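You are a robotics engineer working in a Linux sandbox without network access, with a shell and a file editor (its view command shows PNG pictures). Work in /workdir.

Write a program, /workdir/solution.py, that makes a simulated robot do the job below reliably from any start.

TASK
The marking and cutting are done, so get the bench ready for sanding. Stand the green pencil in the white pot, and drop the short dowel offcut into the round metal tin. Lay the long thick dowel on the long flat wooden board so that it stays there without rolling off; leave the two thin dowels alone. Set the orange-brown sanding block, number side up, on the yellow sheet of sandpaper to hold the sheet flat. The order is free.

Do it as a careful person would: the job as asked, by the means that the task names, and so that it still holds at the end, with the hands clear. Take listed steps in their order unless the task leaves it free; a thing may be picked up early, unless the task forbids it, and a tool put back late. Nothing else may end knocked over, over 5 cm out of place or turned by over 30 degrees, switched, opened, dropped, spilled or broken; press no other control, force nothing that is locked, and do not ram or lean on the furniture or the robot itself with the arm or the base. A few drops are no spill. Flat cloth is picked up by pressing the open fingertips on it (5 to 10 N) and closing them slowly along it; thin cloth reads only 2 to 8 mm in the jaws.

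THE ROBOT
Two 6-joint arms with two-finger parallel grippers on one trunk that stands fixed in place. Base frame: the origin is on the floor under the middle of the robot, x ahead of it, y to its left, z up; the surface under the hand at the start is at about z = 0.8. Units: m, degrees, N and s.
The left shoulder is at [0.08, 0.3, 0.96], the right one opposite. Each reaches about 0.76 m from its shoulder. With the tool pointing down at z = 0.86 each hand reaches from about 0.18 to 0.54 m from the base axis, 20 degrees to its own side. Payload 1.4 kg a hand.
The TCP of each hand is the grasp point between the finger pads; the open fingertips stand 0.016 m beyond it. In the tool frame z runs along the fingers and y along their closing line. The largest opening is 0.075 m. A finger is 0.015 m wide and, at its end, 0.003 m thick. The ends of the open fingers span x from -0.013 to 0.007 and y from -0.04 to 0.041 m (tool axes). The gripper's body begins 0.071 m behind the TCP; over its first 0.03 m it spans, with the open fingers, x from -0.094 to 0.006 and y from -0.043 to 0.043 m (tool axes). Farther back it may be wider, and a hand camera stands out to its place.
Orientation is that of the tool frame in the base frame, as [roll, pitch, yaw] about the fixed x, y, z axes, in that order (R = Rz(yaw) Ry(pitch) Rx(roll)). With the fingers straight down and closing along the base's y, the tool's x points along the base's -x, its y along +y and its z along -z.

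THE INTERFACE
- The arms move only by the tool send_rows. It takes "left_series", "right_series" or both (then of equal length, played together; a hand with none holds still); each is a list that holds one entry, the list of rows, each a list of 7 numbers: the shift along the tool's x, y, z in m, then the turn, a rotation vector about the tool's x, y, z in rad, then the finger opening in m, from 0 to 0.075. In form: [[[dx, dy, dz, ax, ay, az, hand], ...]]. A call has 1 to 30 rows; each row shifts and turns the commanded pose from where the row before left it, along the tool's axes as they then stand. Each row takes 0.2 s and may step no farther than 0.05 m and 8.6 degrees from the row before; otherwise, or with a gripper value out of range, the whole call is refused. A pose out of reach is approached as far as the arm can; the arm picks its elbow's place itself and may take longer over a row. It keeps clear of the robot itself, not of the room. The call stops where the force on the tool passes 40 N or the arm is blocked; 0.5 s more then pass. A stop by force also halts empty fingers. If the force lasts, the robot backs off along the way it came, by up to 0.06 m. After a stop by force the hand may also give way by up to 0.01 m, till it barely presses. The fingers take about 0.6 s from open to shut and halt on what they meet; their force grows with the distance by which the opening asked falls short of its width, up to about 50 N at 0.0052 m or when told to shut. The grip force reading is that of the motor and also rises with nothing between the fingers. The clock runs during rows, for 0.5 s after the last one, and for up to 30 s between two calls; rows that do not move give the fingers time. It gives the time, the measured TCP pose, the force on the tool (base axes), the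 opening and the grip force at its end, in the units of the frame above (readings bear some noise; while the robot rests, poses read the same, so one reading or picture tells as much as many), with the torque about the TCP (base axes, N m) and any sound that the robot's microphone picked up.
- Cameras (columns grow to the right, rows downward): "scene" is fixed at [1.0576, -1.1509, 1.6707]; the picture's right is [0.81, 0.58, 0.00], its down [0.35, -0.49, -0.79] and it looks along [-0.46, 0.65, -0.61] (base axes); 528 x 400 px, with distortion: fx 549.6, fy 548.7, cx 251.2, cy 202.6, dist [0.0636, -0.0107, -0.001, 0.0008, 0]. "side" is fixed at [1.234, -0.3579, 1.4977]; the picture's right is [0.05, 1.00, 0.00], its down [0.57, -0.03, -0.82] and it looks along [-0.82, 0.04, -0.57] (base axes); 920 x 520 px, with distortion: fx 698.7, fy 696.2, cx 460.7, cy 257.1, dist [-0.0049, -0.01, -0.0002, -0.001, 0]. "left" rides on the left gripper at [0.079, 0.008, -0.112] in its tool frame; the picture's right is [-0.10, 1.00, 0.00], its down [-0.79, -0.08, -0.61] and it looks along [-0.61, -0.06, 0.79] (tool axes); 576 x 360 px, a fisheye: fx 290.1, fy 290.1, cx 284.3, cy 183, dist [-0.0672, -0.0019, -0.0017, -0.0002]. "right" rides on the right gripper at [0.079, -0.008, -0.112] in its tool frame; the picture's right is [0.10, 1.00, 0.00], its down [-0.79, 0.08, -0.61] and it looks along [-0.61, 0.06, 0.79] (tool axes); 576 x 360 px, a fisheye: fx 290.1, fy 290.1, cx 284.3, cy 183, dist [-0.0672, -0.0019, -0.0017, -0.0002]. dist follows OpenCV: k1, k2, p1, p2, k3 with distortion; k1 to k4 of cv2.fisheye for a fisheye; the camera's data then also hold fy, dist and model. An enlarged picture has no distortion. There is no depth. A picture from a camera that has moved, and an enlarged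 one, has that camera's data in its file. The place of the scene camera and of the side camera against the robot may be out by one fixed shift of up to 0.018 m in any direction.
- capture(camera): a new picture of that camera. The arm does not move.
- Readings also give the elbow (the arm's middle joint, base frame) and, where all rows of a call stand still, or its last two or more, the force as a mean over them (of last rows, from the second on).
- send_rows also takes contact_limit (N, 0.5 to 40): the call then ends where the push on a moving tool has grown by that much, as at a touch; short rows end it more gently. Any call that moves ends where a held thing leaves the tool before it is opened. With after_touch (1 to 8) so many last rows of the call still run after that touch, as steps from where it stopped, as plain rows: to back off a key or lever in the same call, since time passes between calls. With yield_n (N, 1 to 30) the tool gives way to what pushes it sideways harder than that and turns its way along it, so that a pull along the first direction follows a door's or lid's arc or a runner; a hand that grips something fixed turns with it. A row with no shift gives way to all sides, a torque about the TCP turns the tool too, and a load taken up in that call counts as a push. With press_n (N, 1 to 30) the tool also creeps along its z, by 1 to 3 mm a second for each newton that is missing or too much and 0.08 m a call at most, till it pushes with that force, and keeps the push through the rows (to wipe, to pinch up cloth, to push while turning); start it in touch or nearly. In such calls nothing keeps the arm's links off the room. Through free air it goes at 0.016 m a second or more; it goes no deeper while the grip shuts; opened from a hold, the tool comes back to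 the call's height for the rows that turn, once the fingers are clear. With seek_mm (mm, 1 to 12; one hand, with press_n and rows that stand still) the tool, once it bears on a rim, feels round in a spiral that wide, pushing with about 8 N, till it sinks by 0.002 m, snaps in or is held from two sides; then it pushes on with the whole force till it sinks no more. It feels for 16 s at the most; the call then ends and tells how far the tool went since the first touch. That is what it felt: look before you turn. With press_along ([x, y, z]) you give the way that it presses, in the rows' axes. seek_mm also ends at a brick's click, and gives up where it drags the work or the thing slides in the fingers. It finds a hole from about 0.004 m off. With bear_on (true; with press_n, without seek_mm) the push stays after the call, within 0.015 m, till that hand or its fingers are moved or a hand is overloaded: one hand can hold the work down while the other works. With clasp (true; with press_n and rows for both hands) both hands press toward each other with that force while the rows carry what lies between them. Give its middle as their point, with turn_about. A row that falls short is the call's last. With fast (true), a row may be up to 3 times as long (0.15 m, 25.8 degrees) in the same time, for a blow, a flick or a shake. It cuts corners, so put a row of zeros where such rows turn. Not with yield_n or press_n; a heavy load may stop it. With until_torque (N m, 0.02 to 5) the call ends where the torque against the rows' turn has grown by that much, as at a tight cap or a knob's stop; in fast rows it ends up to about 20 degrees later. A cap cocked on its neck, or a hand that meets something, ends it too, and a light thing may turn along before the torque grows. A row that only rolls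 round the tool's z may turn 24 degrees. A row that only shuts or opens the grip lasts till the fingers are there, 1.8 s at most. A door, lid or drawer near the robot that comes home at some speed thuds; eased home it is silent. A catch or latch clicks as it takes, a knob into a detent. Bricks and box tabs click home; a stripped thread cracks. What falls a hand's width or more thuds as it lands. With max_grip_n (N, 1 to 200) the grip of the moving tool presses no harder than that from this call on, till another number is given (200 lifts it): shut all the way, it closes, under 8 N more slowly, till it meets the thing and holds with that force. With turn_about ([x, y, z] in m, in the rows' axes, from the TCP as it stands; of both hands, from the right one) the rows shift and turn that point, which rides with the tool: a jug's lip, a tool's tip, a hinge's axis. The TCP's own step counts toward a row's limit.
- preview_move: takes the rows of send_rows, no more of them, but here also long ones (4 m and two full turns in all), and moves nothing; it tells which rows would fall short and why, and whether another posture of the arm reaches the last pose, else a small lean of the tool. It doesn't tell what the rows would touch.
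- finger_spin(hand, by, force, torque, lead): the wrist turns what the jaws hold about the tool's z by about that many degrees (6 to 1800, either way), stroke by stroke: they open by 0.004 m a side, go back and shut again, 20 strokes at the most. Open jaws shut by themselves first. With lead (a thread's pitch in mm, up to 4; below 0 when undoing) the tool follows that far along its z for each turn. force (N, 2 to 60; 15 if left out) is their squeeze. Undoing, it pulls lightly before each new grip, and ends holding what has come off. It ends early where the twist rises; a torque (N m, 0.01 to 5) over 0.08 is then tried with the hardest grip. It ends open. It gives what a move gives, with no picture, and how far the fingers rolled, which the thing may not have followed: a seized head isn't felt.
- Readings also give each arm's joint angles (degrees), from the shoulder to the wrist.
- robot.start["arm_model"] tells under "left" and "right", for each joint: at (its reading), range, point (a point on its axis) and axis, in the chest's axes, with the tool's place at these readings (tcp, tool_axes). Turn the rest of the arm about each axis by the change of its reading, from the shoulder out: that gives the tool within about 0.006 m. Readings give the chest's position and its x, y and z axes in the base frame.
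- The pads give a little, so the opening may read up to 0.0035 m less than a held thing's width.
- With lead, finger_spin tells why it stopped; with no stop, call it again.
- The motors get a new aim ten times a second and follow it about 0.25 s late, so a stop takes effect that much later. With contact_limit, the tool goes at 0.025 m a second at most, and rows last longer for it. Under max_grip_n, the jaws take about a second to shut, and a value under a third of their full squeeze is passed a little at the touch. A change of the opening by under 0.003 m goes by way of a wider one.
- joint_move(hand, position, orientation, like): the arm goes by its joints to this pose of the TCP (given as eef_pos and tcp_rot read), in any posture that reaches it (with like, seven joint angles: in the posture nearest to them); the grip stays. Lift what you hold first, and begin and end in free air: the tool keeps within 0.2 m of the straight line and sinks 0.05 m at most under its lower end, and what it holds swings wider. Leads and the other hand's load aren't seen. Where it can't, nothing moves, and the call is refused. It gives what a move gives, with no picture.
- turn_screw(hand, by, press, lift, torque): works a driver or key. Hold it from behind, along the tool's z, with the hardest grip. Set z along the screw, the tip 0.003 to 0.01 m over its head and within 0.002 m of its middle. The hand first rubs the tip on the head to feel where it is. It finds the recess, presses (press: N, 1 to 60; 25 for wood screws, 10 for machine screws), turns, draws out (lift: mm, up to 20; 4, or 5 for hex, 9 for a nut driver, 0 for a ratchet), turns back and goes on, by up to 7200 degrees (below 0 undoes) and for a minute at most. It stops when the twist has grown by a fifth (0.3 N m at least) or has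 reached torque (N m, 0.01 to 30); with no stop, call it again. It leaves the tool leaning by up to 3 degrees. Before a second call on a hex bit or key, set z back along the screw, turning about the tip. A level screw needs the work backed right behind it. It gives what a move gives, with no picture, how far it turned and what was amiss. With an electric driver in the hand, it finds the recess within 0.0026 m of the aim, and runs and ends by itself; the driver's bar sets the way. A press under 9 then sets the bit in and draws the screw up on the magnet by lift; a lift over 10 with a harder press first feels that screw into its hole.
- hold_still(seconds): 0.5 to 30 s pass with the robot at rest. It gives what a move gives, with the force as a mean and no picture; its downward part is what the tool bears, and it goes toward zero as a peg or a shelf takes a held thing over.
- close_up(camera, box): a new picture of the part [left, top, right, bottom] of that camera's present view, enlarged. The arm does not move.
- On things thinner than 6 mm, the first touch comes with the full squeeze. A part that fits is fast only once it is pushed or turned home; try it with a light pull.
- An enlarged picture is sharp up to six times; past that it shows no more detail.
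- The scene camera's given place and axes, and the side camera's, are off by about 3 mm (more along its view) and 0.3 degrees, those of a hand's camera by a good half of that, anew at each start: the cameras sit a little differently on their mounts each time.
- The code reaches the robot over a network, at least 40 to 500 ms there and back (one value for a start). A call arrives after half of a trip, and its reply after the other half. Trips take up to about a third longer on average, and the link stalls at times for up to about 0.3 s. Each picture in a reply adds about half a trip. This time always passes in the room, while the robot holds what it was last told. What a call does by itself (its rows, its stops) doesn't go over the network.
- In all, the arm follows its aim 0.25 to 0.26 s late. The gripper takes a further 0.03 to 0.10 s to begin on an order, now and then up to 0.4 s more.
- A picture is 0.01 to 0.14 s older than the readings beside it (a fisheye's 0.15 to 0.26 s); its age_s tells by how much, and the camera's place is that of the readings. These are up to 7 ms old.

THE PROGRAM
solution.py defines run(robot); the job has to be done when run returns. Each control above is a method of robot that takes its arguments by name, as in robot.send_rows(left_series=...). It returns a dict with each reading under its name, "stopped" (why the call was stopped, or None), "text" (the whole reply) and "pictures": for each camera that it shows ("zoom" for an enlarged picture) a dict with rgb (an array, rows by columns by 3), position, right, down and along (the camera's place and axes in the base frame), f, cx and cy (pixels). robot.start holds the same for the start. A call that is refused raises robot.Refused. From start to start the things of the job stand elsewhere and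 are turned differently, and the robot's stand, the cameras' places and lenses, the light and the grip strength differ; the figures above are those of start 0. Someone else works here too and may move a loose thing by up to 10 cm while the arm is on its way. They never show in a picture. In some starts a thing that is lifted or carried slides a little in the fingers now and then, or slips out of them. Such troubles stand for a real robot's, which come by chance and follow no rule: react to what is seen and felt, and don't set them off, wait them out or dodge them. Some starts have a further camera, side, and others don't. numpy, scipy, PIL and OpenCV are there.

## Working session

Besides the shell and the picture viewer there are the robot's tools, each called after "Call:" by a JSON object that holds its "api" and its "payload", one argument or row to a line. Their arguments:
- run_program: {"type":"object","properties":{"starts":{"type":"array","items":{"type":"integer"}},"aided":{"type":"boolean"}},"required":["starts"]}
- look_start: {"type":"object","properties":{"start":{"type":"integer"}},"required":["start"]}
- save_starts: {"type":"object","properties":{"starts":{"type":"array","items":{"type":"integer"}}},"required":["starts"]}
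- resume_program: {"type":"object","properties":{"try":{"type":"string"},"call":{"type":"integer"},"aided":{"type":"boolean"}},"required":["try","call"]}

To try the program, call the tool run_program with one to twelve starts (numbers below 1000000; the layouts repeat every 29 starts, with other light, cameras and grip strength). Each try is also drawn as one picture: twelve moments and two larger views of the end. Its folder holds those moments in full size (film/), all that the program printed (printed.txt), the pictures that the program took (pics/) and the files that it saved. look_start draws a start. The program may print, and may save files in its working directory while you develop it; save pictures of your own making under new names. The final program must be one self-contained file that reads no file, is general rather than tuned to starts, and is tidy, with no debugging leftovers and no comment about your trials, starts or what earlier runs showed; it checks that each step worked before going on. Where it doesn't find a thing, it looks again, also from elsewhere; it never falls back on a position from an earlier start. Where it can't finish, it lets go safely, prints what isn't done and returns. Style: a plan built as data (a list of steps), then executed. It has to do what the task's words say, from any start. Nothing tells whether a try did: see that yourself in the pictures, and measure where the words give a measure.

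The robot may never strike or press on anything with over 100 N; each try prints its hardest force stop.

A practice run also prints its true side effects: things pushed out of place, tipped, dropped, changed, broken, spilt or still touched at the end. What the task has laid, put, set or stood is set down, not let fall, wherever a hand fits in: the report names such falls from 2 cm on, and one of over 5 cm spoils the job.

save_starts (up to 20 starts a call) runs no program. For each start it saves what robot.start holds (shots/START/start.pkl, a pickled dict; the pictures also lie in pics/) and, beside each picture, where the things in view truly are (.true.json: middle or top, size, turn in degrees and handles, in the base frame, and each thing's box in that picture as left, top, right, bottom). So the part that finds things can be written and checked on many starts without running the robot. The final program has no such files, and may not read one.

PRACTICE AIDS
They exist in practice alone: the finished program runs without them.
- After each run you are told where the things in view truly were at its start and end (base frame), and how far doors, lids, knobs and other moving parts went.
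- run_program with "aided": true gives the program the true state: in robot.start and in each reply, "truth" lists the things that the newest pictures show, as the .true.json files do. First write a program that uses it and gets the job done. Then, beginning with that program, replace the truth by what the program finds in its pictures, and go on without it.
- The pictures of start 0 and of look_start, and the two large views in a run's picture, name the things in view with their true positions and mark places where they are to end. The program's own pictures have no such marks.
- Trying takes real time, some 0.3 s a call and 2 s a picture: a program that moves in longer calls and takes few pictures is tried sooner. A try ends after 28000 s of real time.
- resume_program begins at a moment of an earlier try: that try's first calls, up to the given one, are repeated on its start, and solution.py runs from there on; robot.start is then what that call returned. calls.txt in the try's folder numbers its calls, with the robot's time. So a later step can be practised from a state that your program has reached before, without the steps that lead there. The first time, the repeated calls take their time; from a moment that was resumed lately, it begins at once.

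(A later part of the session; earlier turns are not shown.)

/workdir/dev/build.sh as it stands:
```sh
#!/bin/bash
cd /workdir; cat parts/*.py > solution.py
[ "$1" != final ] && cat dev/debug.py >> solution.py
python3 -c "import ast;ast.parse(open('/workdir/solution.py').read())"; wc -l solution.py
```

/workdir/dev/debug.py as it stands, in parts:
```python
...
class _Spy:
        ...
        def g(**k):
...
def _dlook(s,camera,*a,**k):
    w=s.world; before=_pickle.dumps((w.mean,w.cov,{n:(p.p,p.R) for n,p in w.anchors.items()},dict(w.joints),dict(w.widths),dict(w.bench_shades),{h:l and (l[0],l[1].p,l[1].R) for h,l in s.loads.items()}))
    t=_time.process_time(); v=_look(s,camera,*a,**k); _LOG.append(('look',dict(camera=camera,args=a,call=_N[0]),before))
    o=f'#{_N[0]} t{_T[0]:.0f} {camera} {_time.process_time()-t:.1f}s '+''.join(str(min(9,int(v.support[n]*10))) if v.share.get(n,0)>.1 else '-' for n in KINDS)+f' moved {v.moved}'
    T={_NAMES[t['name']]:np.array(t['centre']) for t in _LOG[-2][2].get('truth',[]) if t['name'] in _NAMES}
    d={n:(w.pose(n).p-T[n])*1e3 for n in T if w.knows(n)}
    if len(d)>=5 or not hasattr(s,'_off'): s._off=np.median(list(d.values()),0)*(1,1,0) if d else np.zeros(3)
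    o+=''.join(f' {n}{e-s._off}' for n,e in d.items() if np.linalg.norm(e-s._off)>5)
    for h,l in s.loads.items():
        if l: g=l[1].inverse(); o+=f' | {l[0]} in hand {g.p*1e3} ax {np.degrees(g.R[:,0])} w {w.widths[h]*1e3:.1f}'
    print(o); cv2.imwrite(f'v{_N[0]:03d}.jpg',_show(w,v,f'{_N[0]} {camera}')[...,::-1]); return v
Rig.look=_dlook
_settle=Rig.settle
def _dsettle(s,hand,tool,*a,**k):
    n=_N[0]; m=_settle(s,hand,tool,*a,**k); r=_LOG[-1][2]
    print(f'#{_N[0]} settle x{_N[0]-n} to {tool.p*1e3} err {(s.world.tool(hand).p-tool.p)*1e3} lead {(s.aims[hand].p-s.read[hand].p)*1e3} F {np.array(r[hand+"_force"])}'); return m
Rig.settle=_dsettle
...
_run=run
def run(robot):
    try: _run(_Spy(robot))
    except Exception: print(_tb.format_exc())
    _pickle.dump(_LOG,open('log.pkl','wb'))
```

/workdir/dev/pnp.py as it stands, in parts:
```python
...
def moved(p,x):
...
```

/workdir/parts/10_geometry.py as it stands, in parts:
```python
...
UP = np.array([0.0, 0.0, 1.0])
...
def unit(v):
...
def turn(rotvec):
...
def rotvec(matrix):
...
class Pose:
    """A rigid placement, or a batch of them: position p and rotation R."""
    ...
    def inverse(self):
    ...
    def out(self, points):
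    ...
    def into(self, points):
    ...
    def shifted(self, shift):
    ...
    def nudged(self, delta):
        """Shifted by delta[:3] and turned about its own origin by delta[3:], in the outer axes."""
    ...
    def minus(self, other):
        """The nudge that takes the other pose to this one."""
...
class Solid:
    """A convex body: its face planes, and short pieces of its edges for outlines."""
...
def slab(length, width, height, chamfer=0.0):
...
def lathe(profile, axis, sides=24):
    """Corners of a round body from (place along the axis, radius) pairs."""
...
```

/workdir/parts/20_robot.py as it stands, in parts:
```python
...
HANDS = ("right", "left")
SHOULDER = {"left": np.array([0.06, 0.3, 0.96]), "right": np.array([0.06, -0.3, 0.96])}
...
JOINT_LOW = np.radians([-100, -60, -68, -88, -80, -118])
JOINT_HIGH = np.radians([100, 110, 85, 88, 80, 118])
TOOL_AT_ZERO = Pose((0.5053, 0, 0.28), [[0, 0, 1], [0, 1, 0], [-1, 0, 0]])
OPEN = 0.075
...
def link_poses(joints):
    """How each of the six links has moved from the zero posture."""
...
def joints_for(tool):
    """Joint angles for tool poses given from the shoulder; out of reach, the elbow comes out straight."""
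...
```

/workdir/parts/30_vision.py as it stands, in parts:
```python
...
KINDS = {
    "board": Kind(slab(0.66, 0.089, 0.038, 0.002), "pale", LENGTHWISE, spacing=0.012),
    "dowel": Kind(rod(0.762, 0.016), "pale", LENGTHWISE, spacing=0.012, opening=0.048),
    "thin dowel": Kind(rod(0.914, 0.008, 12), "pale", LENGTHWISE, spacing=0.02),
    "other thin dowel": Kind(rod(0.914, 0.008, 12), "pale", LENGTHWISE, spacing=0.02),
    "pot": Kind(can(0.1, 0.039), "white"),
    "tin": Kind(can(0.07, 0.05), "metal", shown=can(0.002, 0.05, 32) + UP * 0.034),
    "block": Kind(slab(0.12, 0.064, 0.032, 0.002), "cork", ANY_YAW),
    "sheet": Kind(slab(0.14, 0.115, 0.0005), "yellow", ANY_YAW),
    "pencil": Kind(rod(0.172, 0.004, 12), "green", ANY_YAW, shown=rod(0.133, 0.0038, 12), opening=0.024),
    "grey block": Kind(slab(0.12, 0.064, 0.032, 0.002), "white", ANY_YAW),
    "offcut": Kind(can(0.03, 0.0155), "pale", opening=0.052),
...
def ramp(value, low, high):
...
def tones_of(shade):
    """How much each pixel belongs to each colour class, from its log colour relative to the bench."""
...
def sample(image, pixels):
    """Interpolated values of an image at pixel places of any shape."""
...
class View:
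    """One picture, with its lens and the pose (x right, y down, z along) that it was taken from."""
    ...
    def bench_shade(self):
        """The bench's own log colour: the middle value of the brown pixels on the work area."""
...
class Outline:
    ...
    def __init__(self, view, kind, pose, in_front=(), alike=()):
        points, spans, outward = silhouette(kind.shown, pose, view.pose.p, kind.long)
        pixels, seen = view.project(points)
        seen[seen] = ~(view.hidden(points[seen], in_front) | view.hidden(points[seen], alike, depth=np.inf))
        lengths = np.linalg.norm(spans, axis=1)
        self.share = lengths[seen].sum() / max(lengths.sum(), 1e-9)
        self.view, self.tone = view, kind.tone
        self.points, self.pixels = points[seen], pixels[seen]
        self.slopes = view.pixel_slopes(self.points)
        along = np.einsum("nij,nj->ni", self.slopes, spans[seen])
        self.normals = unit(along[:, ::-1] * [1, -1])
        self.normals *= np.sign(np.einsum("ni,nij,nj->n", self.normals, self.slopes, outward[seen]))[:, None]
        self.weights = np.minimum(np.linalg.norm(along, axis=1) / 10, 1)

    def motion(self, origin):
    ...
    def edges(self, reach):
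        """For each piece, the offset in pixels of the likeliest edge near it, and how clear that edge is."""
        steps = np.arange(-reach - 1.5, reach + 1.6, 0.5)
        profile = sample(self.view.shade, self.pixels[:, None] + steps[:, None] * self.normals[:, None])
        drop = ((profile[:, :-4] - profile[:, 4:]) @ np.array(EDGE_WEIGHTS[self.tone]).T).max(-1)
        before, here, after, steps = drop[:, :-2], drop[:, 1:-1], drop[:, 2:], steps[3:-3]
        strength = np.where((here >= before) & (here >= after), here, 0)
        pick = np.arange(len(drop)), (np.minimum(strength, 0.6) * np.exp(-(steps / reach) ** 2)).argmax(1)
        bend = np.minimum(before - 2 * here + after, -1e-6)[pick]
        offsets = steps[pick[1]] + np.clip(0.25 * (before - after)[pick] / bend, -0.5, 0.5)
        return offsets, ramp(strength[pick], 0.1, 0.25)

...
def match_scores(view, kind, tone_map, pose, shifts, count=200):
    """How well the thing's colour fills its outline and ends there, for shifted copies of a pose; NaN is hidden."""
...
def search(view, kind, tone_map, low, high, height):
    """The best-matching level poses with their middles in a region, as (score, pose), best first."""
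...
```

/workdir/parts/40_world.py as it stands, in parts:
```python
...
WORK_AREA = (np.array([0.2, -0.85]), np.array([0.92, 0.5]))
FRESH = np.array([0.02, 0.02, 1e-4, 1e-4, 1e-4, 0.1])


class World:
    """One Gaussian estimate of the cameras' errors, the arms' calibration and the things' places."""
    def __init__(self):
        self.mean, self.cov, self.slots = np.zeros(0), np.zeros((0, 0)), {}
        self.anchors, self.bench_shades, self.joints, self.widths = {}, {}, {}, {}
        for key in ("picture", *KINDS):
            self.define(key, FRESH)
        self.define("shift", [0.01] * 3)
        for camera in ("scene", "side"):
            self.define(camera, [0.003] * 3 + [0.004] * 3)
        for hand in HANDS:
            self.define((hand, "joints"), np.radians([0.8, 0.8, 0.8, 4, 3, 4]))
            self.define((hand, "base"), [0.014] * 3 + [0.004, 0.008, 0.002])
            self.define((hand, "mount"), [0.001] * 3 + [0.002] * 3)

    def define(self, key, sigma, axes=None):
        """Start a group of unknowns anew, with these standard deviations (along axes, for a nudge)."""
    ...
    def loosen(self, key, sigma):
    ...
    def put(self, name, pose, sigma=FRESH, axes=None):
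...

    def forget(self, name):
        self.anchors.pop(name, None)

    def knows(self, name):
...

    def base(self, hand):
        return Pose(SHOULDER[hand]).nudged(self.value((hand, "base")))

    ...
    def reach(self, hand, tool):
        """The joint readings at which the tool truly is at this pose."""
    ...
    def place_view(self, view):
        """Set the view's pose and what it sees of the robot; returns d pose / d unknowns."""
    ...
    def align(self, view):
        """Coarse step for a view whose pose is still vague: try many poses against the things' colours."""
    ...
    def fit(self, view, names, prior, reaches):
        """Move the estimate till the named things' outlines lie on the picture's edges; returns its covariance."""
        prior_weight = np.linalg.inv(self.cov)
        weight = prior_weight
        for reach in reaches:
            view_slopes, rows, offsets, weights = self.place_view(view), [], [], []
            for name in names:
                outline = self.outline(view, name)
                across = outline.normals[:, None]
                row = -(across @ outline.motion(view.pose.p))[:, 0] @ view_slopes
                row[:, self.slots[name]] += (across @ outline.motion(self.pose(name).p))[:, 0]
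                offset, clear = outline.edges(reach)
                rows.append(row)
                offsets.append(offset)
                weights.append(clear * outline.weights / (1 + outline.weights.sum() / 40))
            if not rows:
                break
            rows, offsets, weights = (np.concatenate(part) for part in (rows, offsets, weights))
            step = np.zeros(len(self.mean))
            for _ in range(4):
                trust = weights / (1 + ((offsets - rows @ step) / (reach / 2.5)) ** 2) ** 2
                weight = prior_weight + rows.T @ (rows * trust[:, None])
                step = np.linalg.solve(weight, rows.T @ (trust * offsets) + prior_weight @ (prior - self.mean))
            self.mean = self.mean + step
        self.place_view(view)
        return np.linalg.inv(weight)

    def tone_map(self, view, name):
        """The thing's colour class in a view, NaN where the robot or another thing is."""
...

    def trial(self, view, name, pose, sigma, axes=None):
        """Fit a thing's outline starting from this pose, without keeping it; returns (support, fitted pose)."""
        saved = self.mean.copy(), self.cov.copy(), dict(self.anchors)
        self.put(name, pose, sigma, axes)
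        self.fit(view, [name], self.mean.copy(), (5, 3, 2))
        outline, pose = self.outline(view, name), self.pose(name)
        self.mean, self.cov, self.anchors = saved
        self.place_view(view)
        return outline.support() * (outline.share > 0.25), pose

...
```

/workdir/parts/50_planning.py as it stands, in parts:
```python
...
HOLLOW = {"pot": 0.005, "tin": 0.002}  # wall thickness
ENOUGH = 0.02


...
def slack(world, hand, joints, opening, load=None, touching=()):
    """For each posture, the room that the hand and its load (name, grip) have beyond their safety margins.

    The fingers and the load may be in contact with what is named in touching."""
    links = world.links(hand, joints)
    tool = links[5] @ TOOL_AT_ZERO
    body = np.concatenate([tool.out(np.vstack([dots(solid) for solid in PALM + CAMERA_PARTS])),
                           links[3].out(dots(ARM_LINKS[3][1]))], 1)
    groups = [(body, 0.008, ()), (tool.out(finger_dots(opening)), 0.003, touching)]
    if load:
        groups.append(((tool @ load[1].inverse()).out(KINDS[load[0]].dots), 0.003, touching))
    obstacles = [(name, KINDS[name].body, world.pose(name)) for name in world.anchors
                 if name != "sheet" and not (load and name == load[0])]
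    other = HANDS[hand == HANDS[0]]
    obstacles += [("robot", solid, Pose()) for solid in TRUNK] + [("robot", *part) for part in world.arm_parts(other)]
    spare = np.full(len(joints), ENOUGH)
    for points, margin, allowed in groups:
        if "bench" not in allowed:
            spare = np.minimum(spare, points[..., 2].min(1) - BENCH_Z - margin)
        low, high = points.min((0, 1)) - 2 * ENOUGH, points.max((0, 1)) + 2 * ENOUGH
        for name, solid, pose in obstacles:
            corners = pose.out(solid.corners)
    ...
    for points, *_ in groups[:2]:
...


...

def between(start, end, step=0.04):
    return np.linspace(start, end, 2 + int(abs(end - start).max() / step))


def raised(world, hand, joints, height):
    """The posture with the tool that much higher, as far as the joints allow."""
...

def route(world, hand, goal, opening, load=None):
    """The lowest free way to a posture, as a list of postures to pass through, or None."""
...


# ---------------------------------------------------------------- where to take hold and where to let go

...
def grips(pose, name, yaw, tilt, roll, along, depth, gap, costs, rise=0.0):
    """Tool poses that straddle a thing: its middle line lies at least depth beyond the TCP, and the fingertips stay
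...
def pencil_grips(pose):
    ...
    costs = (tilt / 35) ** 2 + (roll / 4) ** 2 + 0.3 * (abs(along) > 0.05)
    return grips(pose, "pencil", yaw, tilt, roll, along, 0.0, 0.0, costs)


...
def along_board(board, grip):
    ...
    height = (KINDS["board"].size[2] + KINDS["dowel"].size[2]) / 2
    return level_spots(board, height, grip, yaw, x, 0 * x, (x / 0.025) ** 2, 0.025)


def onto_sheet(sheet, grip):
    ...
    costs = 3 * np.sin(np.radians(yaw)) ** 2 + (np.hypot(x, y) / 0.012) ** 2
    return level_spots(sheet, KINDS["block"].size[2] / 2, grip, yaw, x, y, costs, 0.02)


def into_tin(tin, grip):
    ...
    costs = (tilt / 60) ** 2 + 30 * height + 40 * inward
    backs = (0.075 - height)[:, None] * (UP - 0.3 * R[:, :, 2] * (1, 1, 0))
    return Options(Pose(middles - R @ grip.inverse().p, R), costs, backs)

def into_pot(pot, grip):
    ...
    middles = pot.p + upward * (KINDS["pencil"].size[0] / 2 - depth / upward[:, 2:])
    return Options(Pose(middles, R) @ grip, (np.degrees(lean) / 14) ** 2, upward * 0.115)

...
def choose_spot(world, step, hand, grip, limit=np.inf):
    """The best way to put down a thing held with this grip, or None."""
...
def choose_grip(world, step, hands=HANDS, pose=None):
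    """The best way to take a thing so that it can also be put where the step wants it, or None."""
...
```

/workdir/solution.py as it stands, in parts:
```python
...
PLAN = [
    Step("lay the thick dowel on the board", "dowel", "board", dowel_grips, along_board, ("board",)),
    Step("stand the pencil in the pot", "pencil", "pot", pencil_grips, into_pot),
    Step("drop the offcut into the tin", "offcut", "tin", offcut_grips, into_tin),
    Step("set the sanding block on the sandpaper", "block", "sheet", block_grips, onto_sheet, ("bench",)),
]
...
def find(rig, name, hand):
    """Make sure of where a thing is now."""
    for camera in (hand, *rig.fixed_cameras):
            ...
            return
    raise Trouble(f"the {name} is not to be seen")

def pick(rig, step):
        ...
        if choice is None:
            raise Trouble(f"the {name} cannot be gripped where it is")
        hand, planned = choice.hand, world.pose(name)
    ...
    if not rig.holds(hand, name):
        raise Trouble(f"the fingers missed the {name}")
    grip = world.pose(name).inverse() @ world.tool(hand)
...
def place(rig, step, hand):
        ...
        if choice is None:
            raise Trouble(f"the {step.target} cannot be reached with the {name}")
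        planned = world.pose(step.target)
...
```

View /workdir/viz/a.png

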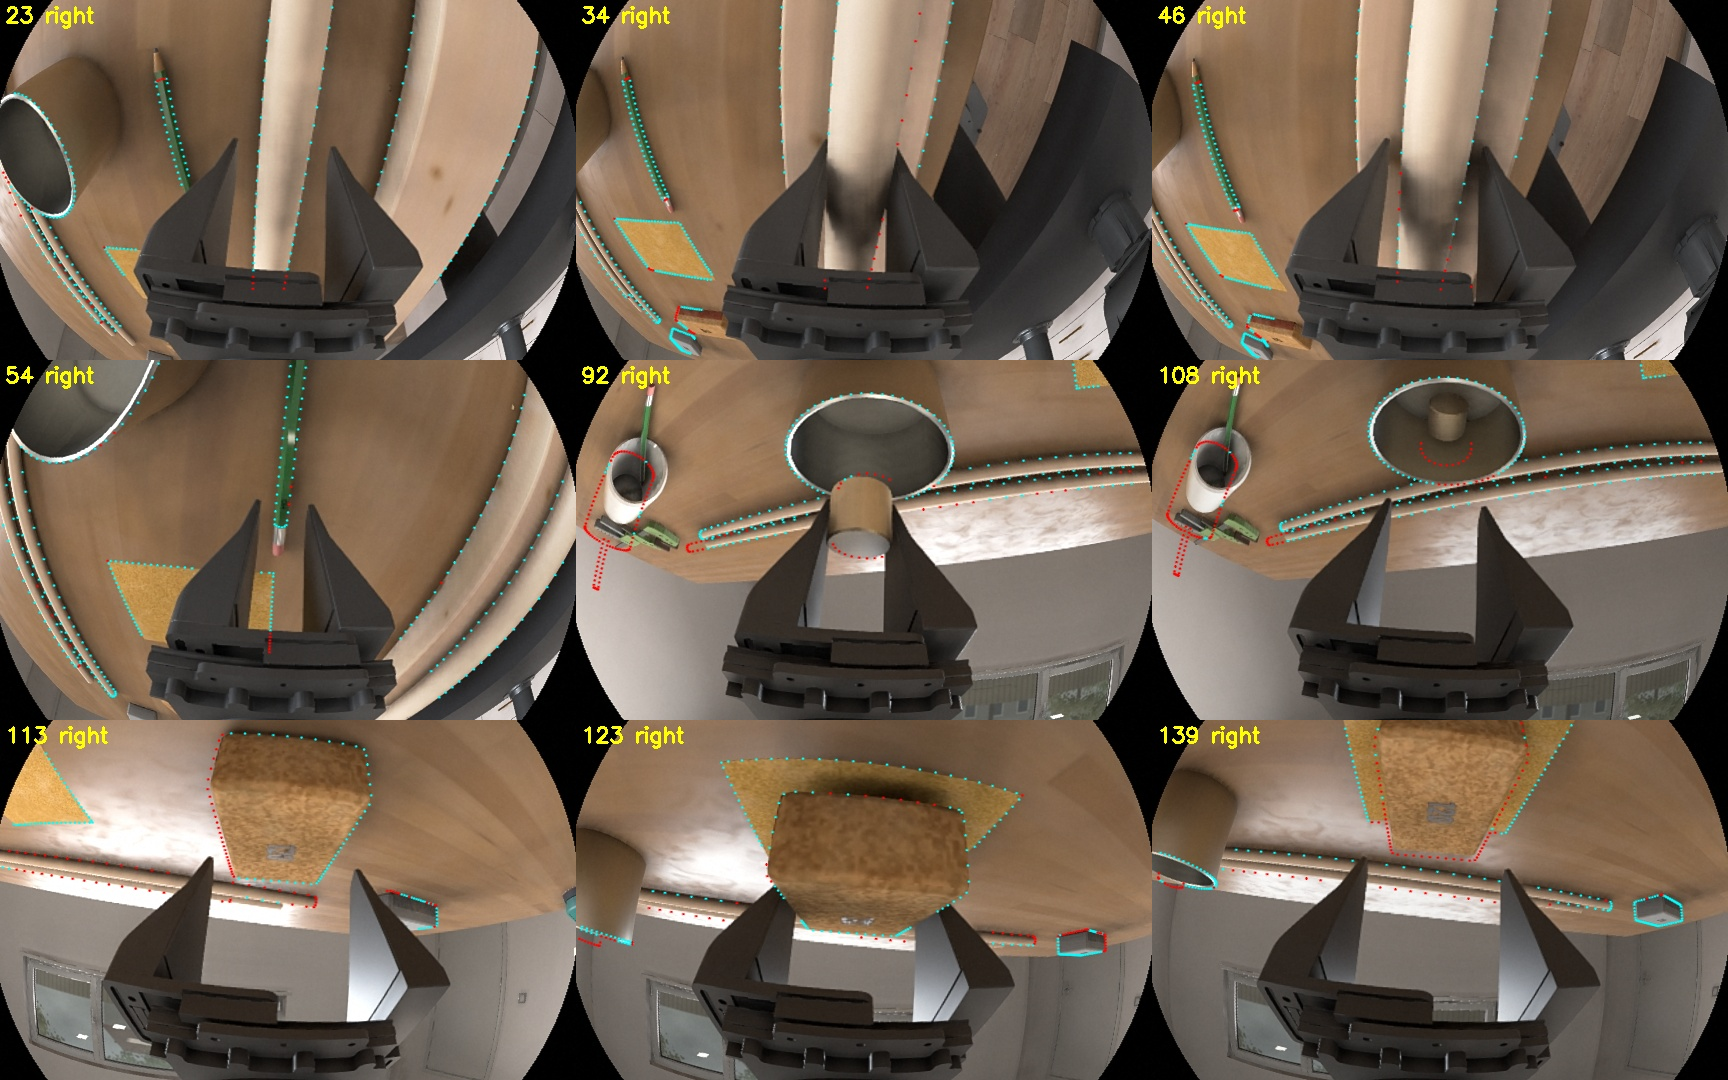

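```bash
cd /workdir; export OPENBLAS_NUM_THREADS=1; python3 - <<'E'
def sub(p,*pairs):
    s=open(p).read()
    for a,b in pairs:
        assert s.count(a)==1,(p,a,s.count(a))
        s=s.replace(a,b)
    open(p,'w').write(s)
sub('parts/30_vision.py',
('''        self.weights = np.minimum(np.linalg.norm(along, axis=1) / 10, 1)
''','''        # Offsets are counted in pixels, or in steps of 0.6 mm where the picture is finer than the shapes are known.
        self.grain = np.maximum(1, 0.0006 * np.linalg.norm(self.slopes[:, 0], axis=1))[:, None]
        self.weights = np.minimum(np.linalg.norm(along, axis=1) / 10 / self.grain[:, 0], 1)
'''),
('''        """For each piece, the offset in pixels of the likeliest edge near it, and how clear that edge is."""''',
'''        """For each piece, the offset of the likeliest edge near it, and how clear that edge is."""'''),
('''        profile = sample(self.view.shade, self.pixels[:, None] + steps[:, None] * self.normals[:, None])''',
'''        probes = self.pixels[:, None] + steps[:, None] * (self.normals * self.grain)[:, None]
        profile = sample(self.view.shade, probes)'''),
('slab(0.12, 0.064, 0.032, 0.002), "cork"','slab(0.12, 0.064, 0.032, 0.003), "cork"'),
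('slab(0.12, 0.064, 0.032, 0.002), "white"','slab(0.12, 0.064, 0.032, 0.003), "white"'))
s=open('parts/40_world.py').read()
s=s.replace("across = outline.normals[:, None]","across = (outline.normals / outline.grain)[:, None]")
s=s.replace('''        self.anchors, self.bench_shades, self.joints, self.widths = {}, {}, {}, {}
''','''        self.anchors, self.bench_shades, self.joints, self.widths = {}, {}, {}, {}
        self.loads = dict.fromkeys(HANDS)  # (name, tool pose in the thing's frame)
''')
a=s.index('    def trial(')
s=s[:a]+'''    def merit(self, view, name, tone_map):
        """How well the believed pose fits the picture: by its edges alone, and together with its colour."""
        outline = self.outline(view, name)
        support = outline.support() * (outline.share > 0.2)
        return support, support + match_scores(view, KINDS[name], tone_map, self.pose(name), np.zeros((1, 3)))[0]

    def rival(self, view, name):
        """A pose that explains the picture clearly better than the one believed, or None."""
        kind, tone_map, (low, high) = KINDS[name], self.tone_map(view, name), WORK_AREA
        holder, best, starts, to_beat = self.holder(name), None, [], 0.85
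        if self.knows(name):
            pose = self.pose(name)
            low, high = np.maximum(low, pose.p[:2] - 0.16), np.minimum(high, pose.p[:2] + 0.16)
            starts, to_beat = [pose], max(to_beat, self.merit(view, name, tone_map)[1] + (0.06 if kind.long else 0.2))
        if holder:
            starts.append(slide_search(view, kind, tone_map, self.pose(name), self.tool(holder)))
        else:
            starts += [pose for score, pose in search(view, kind, tone_map, low, high, kind.rest) if score > 0.25]
        saved = self.mean.copy(), self.cov.copy(), dict(self.anchors)
        for start in starts:
            self.release(name, start)
            self.fit(view, [name], self.mean.copy(), (5, 3, 2))
            support, merit = self.merit(view, name, tone_map)
            if support > 0.6 and merit > to_beat:
                best, to_beat = self.pose(name), merit
            self.mean, self.cov, self.anchors = (part.copy() for part in saved)
            self.place_view(view)
        return best

    def observe(self, camera, picture, wanted=()):
        """Take in a picture: register it, follow the known things and seek the wanted ones. Returns the view."""
        view = View(camera, picture)
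        self.define("picture", [7e-4] * 3 + [2e-3] * 3 if camera in HANDS else [2e-4] * 6)
        for name in self.anchors:
            self.loosen(name, [4e-4, 4e-4, 0, 0, 0, 2e-4 / KINDS[name].size[0]])
        if camera in HANDS:
            self.loosen((camera, "base"), [5e-4] * 3 + [0] * 3)
            self.loosen((camera, "joints"), [7e-4] * 6)
        self.place_view(view)
        if camera not in self.bench_shades:
            self.bench_shades[camera] = view.bench_shade()
        view.tones = tones_of(view.shade - self.bench_shades[camera])
        prior = self.mean.copy()
        if self.anchors:
            self.align(view)
            self.fit(view, list(self.anchors), prior, (8, 5, 3, 2))
        view.moved = []
        for name in wanted:
            pose = self.rival(view, name)
            if pose is not None:
                view.moved.append(name)
                view.masks.pop(name, None)
                self.release(name, pose)
                prior[self.slots[name]] = 0
        if view.moved:
            self.fit(view, list(self.anchors), prior, (5, 3))
        outlines = {name: self.outline(view, name) for name in self.anchors}
        view.share = {name: outline.share for name, outline in outlines.items()}
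        view.support = {name: outline.support() for name, outline in outlines.items()}
        view.seen = {name for name in outlines if view.support[name] > 0.5 and view.share[name] > 0.15}
        self.cov = self.fit(view, [name for name in outlines if view.support[name] > 0.4], prior, (3, 2))
        for name in view.seen:
            if self.holder(name):
                self.take_hold(self.holder(name), name)
        return view
'''
s=s.replace('''    def forget(self, name):''','''    def release(self, name, pose):
        """Believe a pose only vaguely, in the ways that the thing can move: on its support, or between the pads."""
        holder = self.holder(name)
        self.put(name, pose, *((SLIDING, self.tool(holder).R) if holder else (FRESH,)))

    def holder(self, name):
        return next((hand for hand, load in self.loads.items() if load and load[0] == name), None)

    def take_hold(self, hand, name):
        self.loads[hand] = name, self.pose(name).inverse() @ self.tool(hand)

    def forget(self, name):''')
s=s.replace('''FRESH = np.array([0.02, 0.02, 1e-4, 1e-4, 1e-4, 0.1])
''','''FRESH = np.array([0.02, 0.02, 1e-4, 1e-4, 1e-4, 0.1])
SLIDING = np.array([0.006, 0.001, 0.004, 0.01, 0.1, 0.01])
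HELD = np.array([0.001, 0.0005, 0.0005, 0.005, 0.008, 0.005])
''')
s=s.replace('''    def base(self, hand):''','''    def move_arm(self, hand, joints, width):
        self.joints[hand], self.widths[hand] = joints, width
        if self.loads[hand]:
            name, grip = self.loads[hand]
            self.put(name, self.tool(hand) @ grip.inverse(), HELD, self.tool(hand).R)

    def base(self, hand):''')
open('parts/40_world.py','w').write(s)
open('parts/30_vision.py','a').write('''

def slide_search(view, kind, tone_map, pose, tool):
    """The best match among the poses that a held thing can slide or swivel to between the pads."""
    shifts = np.stack(np.meshgrid(np.arange(-0.03, 0.031, 0.003), 0, np.arange(-0.006, 0.013, 0.003)), -1)
    shifts = shifts.reshape(-1, 3) @ tool.R.T
    angles = np.linspace(-1, 1, 31) * min(0.6, 0.1 / kind.size[0])
    swivelled = [tool @ Pose(R=turn([0, angle, 0])) @ tool.inverse() @ pose for angle in angles]
    scores = np.array([match_scores(view, kind, tone_map, option, shifts, 60) for option in swivelled])
    scores -= 3 * np.linalg.norm(shifts, axis=1) + 0.2 * abs(angles)[:, None]
    k, j = np.unravel_index(scores.argmax(), scores.shape)
    return swivelled[k].shifted(shifts[j])
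''')

s=open('parts/50_planning.py').read()
s=s.replace("ENOUGH = 0.02\n","ENOUGH = 0.025\n")
a=s.index('def route('); b=s.index('# ---------------------------------------------------------------- where to take')
s=s[:a]+'''def route(world, hand, goal, opening):
    """A short way to a posture that keeps well clear of everything, as close-set postures, or None."""
    ends, load = np.array([world.joints[hand], goal]), world.loads[hand]
    needed = min(0.004, slack(world, hand, ends, opening, load).min() - 0.003)
    heights = world.tool(hand, ends).p[:, 2]
    best, least = None, np.inf
    for levels in [heights, *(np.maximum(heights, heights.min() + up) for up in (0.02, 0.04, 0.07, 0.11, 0.16, 0.22)),
                   heights + 0.03, heights + 0.07, heights + (0.07, 0), heights + (0, 0.05)]:
        over = [raised(world, hand, q, level - z) for q, z, level in zip(ends, heights, levels) if level > z]
        stops = [ends[0], *over, ends[1]]
        path = np.vstack([between(a, b) for a, b in zip(stops, stops[1:])])
        steps = np.gradient(way_along(world.tool(hand, path)))
        if steps.sum() < least:
            spare = slack(world, hand, path, opening, load)
            cost = steps @ (1 + 40 * ramp(-spare, -ENOUGH, 0) ** 2)
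            if spare.min() >= needed and cost < least:
                best, least = path, cost
    return best


'''+s[b:]
s=s.replace('''def between(start, end, step=0.04):
    return np.linspace(start, end, 2 + int(abs(end - start).max() / step))
''','''def between(start, end):
    return np.linspace(start, end, 2 + int(abs(end - start).max() / 0.03))


def way_along(poses):
    """The distance covered up to each of a series of poses, turns included."""
    turns = Rotation.from_matrix(poses.R[1:] @ poses.R[:-1].swapaxes(1, 2)).magnitude()
    return np.r_[0, np.cumsum(np.hypot(np.linalg.norm(np.diff(poses.p, axis=0), axis=1), 0.3 * turns) + 1e-9)]
''')
s=s.replace("upward * 0.115)","upward * 0.128)")
s=s.replace('''    other = HANDS[hand == HANDS[0]]
''','''    if world.knows("pot") and world.inside.get("pencil") == "pot":
        obstacles.append(("pencil", PENCIL_SWAY, world.pose("pot")))
    other = HANDS[hand == HANDS[0]]
''')
s=s.replace("ENOUGH = 0.025\n","ENOUGH = 0.025\nPENCIL_SWAY = Solid(lathe([(0.05, 0.036), (0.1, 0.068), (0.135, 0.02)], 2, 12), 1.0)  # over the pot's middle\n")
s=s.replace('grips(pose, "pencil", yaw, tilt, roll, along, 0.0, 0.0, costs)','grips(pose, "pencil", yaw, tilt, roll, along, 0.0, -0.001, costs)')
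s=s.replace("yaw, x, 0 * x, (x / 0.025) ** 2, 0.025)","yaw, x, 0 * x, (x / 0.025) ** 2, 0.028)").replace("grip, yaw, x, y, costs, 0.02)","grip, yaw, x, y, costs, 0.028)")
s=s.replace("backs = (0.075 - height)","backs = (0.08 - height)")
open('parts/50_planning.py','w').write(s)
sub('parts/40_world.py',('''        for key in ("picture", *KINDS):''','''        self.inside = {}  # things that were let go in a vessel
        for key in ("picture", *KINDS):'''))
E
cat > parts/60_rig.py <<'E'


# ---------------------------------------------------------------- moving and looking

class Trouble(Exception):
    """An attempt cannot go on as planned."""


PARKED = np.radians([0, -5, 0, 80, 0, 0])
FRICTION = np.radians([0.16, 0.6, 0.55, 0.4, 0.28, 0.22])  # how far a moving joint trails its command


def read_pose(hand, joints):
    """The tool pose that the robot reports at these joint readings."""
    return Pose(SHOULDER[hand]) @ link_poses(joints)[5] @ TOOL_AT_ZERO


class Rig:
    """The robot, driven by where its tools truly are."""

    def __init__(self, robot):
        self.robot, self.world = robot, World()
        self.fixed_cameras = [camera for camera in ("scene", "side") if camera in robot.start["pictures"]]
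        self.note(robot.start)
        self.aims, self.openings = dict(self.world.joints), dict.fromkeys(HANDS, OPEN)
        self.drags = dict.fromkeys(HANDS, np.zeros(6))  # the way that each joint last moved

    def note(self, reply):
        self.reply = reply
        for hand in HANDS:
            turned = Rotation.from_euler("xyz", reply[f"{hand}_tcp_rot"], degrees=True)
            tool = Pose(reply[f"{hand}_eef_pos"] - SHOULDER[hand], turned.as_matrix())
            self.world.move_arm(hand, joints_for(tool), reply[f"{hand}_width"])

    def send(self, hand, aims, openings, **options):
        """Command these postures and openings, one a row."""
        for first in range(0, len(aims), 30):
            poses = read_pose(hand, np.array([self.aims[hand], *aims[first:first + 30]]))
            steps, widths = poses[:-1].inverse() @ poses[1:], openings[first:first + 30]
            reply = self.robot.send_rows(**{f"{hand}_series": [np.c_[steps.p, rotvec(steps.R), widths].tolist()]},
                                         **options)
            self.aims[hand], self.openings[hand] = aims[first + len(widths) - 1], widths[-1]
            self.note(reply)
            stopped = reply["stopped"] or next((key for key in reply if "out of reach" in key), None)
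            if stopped:
                self.aims[hand], self.drags[hand] = self.world.joints[hand], np.zeros(6)
            load = self.world.loads[hand]
            if load and not self.holds(hand, load[0]):
                self.world.loads[hand] = None
                raise Trouble(f"the {load[0]} slipped out of the fingers")
            if stopped:
                raise Trouble(f"the {hand} arm was stopped ({stopped})")

    def follow(self, hand, path, speed, keep_bias):
        """Move through close-set postures, starting and ending gently, with the command ahead by the friction.

        What the command is ahead beyond that is kept or let fade."""
        way = way_along(read_pose(hand, path))
        count = int(np.ceil(1.3 * way[-1] / (0.2 * speed)))
        pace = np.minimum(1.6 * np.sin((np.arange(count) + 0.5) / count * np.pi), 1)
        parts = np.cumsum(pace) / pace.sum()
        rows = np.stack([np.interp(parts * way[-1], way, column) for column in path.T], -1)
        last, drag, aims = self.world.joints[hand], self.drags[hand], []
        bias = self.aims[hand] - last - FRICTION * drag
        for row, part in zip(rows, parts):
            drag, last = np.clip(drag + (row - last) / np.radians(0.2), -1, 1), row
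            aims.append(row + FRICTION * drag + bias * (1 if keep_bias else 1 - part))
        self.drags[hand] = drag
        self.send(hand, aims + aims[-1:], [self.openings[hand]] * (count + 1))

    def travel(self, hand, goal):
        """Go to a posture by a free way."""
        path = route(self.world, hand, goal, max(self.world.widths[hand], self.openings[hand]))
        if path is None:
            raise Trouble(f"there is no free way for the {hand} hand")
        self.follow(hand, path, 0.12 if self.world.loads[hand] else 0.17, keep_bias=False)

    def glide(self, hand, tool, speed=0.06):
        """Go straight to a tool pose."""
        start = self.world.tool(hand)
        line = start.nudged(np.outer(np.linspace(0, 1, 15), tool.minus(start)))
        self.follow(hand, np.clip(self.world.reach(hand, line), JOINT_LOW, JOINT_HIGH), speed, keep_bias=True)

    def settle(self, hand, tool, tolerance=0.0012, speed=0.04):
        """Go straight to a tool pose and work off what is left, but not against a hindrance. Returns the miss."""
        corrected = np.zeros(3)
        for _ in range(6):
            self.glide(hand, tool, speed)
            miss = tool.p - self.world.tool(hand).p
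            corrected += miss
            if np.linalg.norm(miss) < tolerance or np.linalg.norm(corrected) > 0.01 + tolerance:
                break
        return miss

    def jaws(self, hand, opening, rows=1, wait=2):
        """Change the opening over so many rows."""
        openings = np.r_[np.linspace(self.world.widths[hand], opening, rows + 1)[1:], [opening] * wait]
        self.send(hand, [self.aims[hand]] * len(openings), np.clip(openings, 0, OPEN))

    def holds(self, hand, name):
        return abs(self.world.widths[hand] - KINDS[name].width + 0.001) < 0.004

    def look(self, camera, wanted=()):
        return self.world.observe(camera, self.robot.capture(camera=camera)["pictures"][camera], wanted)

    def park(self, hand):
        if abs(self.world.joints[hand] - PARKED).max() > 0.05:
            self.travel(hand, PARKED)
E
cat > parts/70_job.py <<'E'


# ---------------------------------------------------------------- the job

class Step:
    def __init__(self, words, thing, target, grips, spots, rests_on=()):
        self.words, self.thing, self.target = words, thing, target
        self.grips, self.spots, self.rests_on = grips, spots, rests_on


PLAN = [
    Step("lay the thick dowel on the board", "dowel", "board", dowel_grips, along_board, ("board",)),
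    Step("drop the offcut into the tin", "offcut", "tin", offcut_grips, into_tin),
    Step("set the sanding block on the sandpaper", "block", "sheet", block_grips, onto_sheet, ("bench",)),
    Step("stand the pencil in the pot", "pencil", "pot", pencil_grips, into_pot),
]
LOOKOUTS = {"right": np.radians([(0, 13, -5, 74, 0, 0), (-22, 36, -34, 76, 0, 0), (21, 30, -23, 73, 0, -25)]),
            "left": np.radians([(-24, 31, -28, 79, 0, 0), (-35, 35, -25, 68, 0, 25)])}


def survey(rig):
    world = rig.world
    for hand in HANDS:
        rig.glide(hand, world.tool(hand).shifted(UP * 0.1), 0.15)
        rig.follow(hand, between(world.joints[hand], PARKED), 0.17, keep_bias=False)
    for camera in rig.fixed_cameras:
        rig.look(camera, [name for name in KINDS if not world.knows(name)])
    for hand in reversed(HANDS):
        for lookout in LOOKOUTS[hand]:
            rig.travel(hand, lookout)
            rig.look(hand, [name for name in KINDS if not world.knows(name) or KINDS[name].long])
        rig.park(hand)


def find(rig, name, cameras):
    """Make sure of where a thing is now."""
    for camera in cameras:
        if name in rig.look(camera, [name]).seen:
            return
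    raise Trouble(f"the {name} is not to be seen")


def apart(name, first, second):
    """How far the corners of a thing lie apart between two poses."""
    corners = KINDS[name].body.corners
    return np.linalg.norm(first.out(corners)[:, None] - second.out(corners), axis=-1).min(1).max()


def pick(rig, step):
    world, name = rig.world, step.thing
    find(rig, name, rig.fixed_cameras)
    for _ in range(4):
        choice = choose_grip(world, step)
        if choice is None:
            raise Trouble(f"the {name} cannot be gripped where it is")
        hand, planned = choice.hand, world.pose(name)
        rig.park(HANDS[hand == HANDS[0]])
        rig.jaws(hand, KINDS[name].opening)
        rig.travel(hand, world.reach(hand, choice.tool.shifted(choice.back)))
        find(rig, name, (hand, *rig.fixed_cameras))
        if apart(name, world.pose(name), planned) > 0.008:
            continue
        grip = planned.inverse() @ choice.tool
        rig.settle(hand, (world.pose(name) @ grip).shifted(0.6 * choice.back), 0.002)
        rig.look(hand, [name])
        if apart(name, world.pose(name), planned) < 0.012:
            break
    tool = world.pose(name) @ grip
    rig.settle(hand, tool.shifted(0.45 * choice.back), 0.0015)
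    rig.settle(hand, tool.shifted(0.2 * choice.back), 0.003)
    rig.settle(hand, tool, 0.0015)
    rig.jaws(hand, 0.0, 1, 4)
    if not rig.holds(hand, name):
        raise Trouble(f"the fingers missed the {name}")
    tool = world.tool(hand)
    world.put(name, world.pose(name).shifted(-tool.R[:, 1] * tool.into(world.pose(name).p)[1]))
    world.take_hold(hand, name)
    rig.glide(hand, tool.shifted(0.035 * unit(choice.back)))
    rig.look(hand, [name])
    return hand


def place(rig, step, hand):
    world, name = rig.world, step.thing
    for _ in range(4):
        choice = choose_spot(world, step, hand, world.loads[hand][1])
        if choice is None:
            raise Trouble(f"the {step.target} cannot be reached with the {name}")
        planned = world.pose(step.target)
        goal = planned.inverse() @ choice.tool @ world.loads[hand][1].inverse()
        rig.travel(hand, world.reach(hand, choice.tool.shifted(choice.back)))
        for camera in (hand, *rig.fixed_cameras):
            rig.look(camera, [name, step.target])
        tool = world.pose(step.target) @ goal @ world.loads[hand][1]
        if np.linalg.norm(tool.minus(choice.tool) * (1, 1, 1, 0.1, 0.1, 0.1)) < 0.008:
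            break
    rig.settle(hand, tool.shifted(choice.back), 0.004)
    rig.settle(hand, tool.shifted(unit(choice.back) * 0.01), 0.003)
    rig.settle(hand, tool, 0.0015, 0.02)
    rig.look(hand)
    world.loads[hand] = None
    rig.jaws(hand, min(OPEN, KINDS[name].width + 0.005), 8, 4)
    rig.jaws(hand, min(OPEN, KINDS[name].width + 0.016), 6, 3)
    if step.target in HOLLOW:
        world.forget(name)
        world.inside[name] = step.target
    rig.glide(hand, world.tool(hand).shifted(unit(choice.back) * 0.08))
    rig.look(hand)


def run(robot):
    rig = Rig(robot)
    survey(rig)
    for step in PLAN:
        for _ in range(2):
            try:
                place(rig, step, pick(rig, step))
                break
            except Trouble as trouble:
                print(f"TROUBLE {step.words}: {trouble}")
                for hand in HANDS:
                    if rig.world.tool(hand).p[2] < 0.95:
                        rig.world.loads[hand] = None
                        rig.jaws(hand, min(OPEN, rig.world.widths[hand] + 0.015))
                        rig.glide(hand, rig.world.tool(hand).shifted(UP * 0.07))
                    rig.park(hand)
    for hand in HANDS:
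        rig.park(hand)
    for camera in rig.fixed_cameras:
        rig.look(camera)
E
python3 - <<'E'
p='/workdir/dev/debug.py'; s=open(p).read()
s=s.replace("s.loads.items()","w.loads.items()").replace("dict(w.bench_shades),","dict(w.bench_shades),dict(w.inside),")
s=s.replace('''lead {(s.aims[hand].p-s.read[hand].p)*1e3}''','''first {(_FIRST[0]-tool.p)*1e3} lead {(read_pose(hand,s.aims[hand]).p-read_pose(hand,s.world.joints[hand]).p)*1e3}''')
s=s.replace("    n=_N[0]; m=_settle","    _FIRST.clear(); n=_N[0]; m=_settle")
s=s.replace("_settle=Rig.settle\n","""_FIRST=[];_glide=Rig.glide
def _dglide(s,hand,*a,**k): _glide(s,hand,*a,**k); _FIRST.append(s.world.tool(hand).p)
Rig.glide=_dglide
_travel=Rig.travel
def _dtravel(s,hand,goal):
    _travel(s,hand,goal); print(f'#{_N[0]} travel {hand} to {s.world.tool(hand,goal).p*1e3} err {(s.world.tool(hand).p-s.world.tool(hand,goal).p)*1e3}')
Rig.travel=_dtravel
_settle=Rig.settle
""")
s=s.replace("    try: _run(_Spy(robot))\n    except Exception: print(_tb.format_exc())\n","""    import io,contextlib
    buf=io.StringIO()
    with contextlib.redirect_stdout(buf):
        try: _run(_Spy(robot))
        except Exception: print('TROUBLE CRASH',_tb.format_exc())
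    open('trace.txt','w').write(buf.getvalue())
    print('\\n'.join(l[:200] for l in buf.getvalue().splitlines() if not l.startswith('#') or 'STOPPED' in l))
""")
s=s.replace("""ax {np.degrees(g.R[:,0])}""","""ax {np.degrees(np.arctan2(g.R[2,0],abs(g.R[0,0]))):.0f}""")
open(p,'w').write(s)
p='/workdir/dev/lib.py'; s=open(p).read()
open(p,'w').write(s)
E
dev/build.sh; cd dev; python3 t_log.py 004_start4 | cut -c1-200 | head -12
```

```text
1259 solution.py
0 scene 5.9s 999-9999999 ['board', 'dowel', 'thin dowel', 'pot', 'tin', 'block', 'sheet', 'pencil', 'grey block', 'offcut'] off [-18.3  -5.6] pen 8 pot 7 off 2 tin 2 dow 2 boa 4 blo 3 she 1 gre 6 [oth
0 side 0.9s 999-8999999 [] off [-15.1  -5.9] pen 5 pot 3 off 0 tin 0 dow 0 boa 4 blo 0 she 0 gre 2 [other thin dowel MISSING]   [ 0. -0.  0.]
3 left 0.4s 999--899996 [] off [-14.   -4.8] pen 5 pot 3 off 0 tin 0 dow 0 boa 3 blo 1 she 0 gre 1 [other thin dowel MISSING]  [-0.2 -0.1 -0.   1.3  0.4  2.6] [-0. -0.  0.]
5 right 0.5s 999-5899994 [] off [-12.7  -4.6] pen 5 pot 3 off 0 tin 0 dow 0 boa 2 blo 1 she 0 gre 1 [other thin dowel MISSING]  [ 0.1 -0.1  0.   1.3 -0.4 -3. ] [-0. -0.  0.]
7 right 0.4s --9-5879998 [] off [-12.5  -4.7] pen 5 pot 3 off 1 tin 0 dow 0 boa 2 blo 1 she 0 gre 1 [other thin dowel MISSING]  [ 0.1  0.3  0.4  0.5 -0.4 -3.1] [-0.4  0.  -0.1]
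9 right 0.4s --9-7569997 [] off [-12.4  -4.7] pen 5 pot 3 off 1 tin 0 dow 0 boa 2 blo 1 she 0 gre 1 [other thin dowel MISSING]  [ 0.1  0.3  0.3  0.6 -0.4 -3. ] [ 0.1 -0.1 -0.1]
11 right 0.4s -99-6779998 [] off [-12.4  -4.8] pen 4 pot 3 off 1 tin 0 dow 0 boa 2 blo 1 she 1 gre 1 [other thin dowel MISSING]  [ 0.1  0.3  0.3  0.6 -0.4 -3. ] [-0.2 -0.1 -0.2]
13 right 0.3s --9-77-9--8 [] off [-12.4  -4.7] pen 4 pot 2 off 1 tin 0 dow 0 boa 2 blo 1 she 1 gre 1 [other thin dowel MISSING]  [ 0.2  0.3  0.5  0.7 -0.5 -2.9] [-0.1  0.2 -0.3]
15 right 0.3s --7--689-98 [] off [-12.8  -4.7] pen 4 pot 3 off 1 tin 0 dow 0 boa 2 blo 1 she 1 gre 1 [other thin dowel MISSING]  [ 0.1  0.2  0.7  0.8 -0.4 -3. ] [-0.  -0.2  0. ]
17 right 0.4s 999--9-99-9 [] off [-12.7  -4.8] pen 4 pot 2 off 1 tin 0 dow 0 boa 2 blo 1 she 0 gre 2 [other thin dowel MISSING]  [ 0.2  0.2  0.7  0.7 -0.4 -3. ] [ 0.  -0.   0.1]
19 right 0.3s 999--9-79-9 [] off [-12.9  -4.7] pen 4 pot 2 off 1 tin 0 dow 0 boa 2 blo 2 she 0 gre 2 [other thin dowel MISSING]  [ 0.2  0.1  0.7  0.8 -0.4 -3. ] [ 0.1 -0.2  0.1]
21 right 0.3s 999--9--9-9 [] off [-12.9  -4.7] pen 4 pot 2 off 1 tin 1 dow 0 boa 2 blo 2 she 0 gre 2 [other thin dowel MISSING]  [ 0.2  0.1  0.7  0.7 -0.3 -2.9] [ 0.1 -0.4 -0.3]
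```

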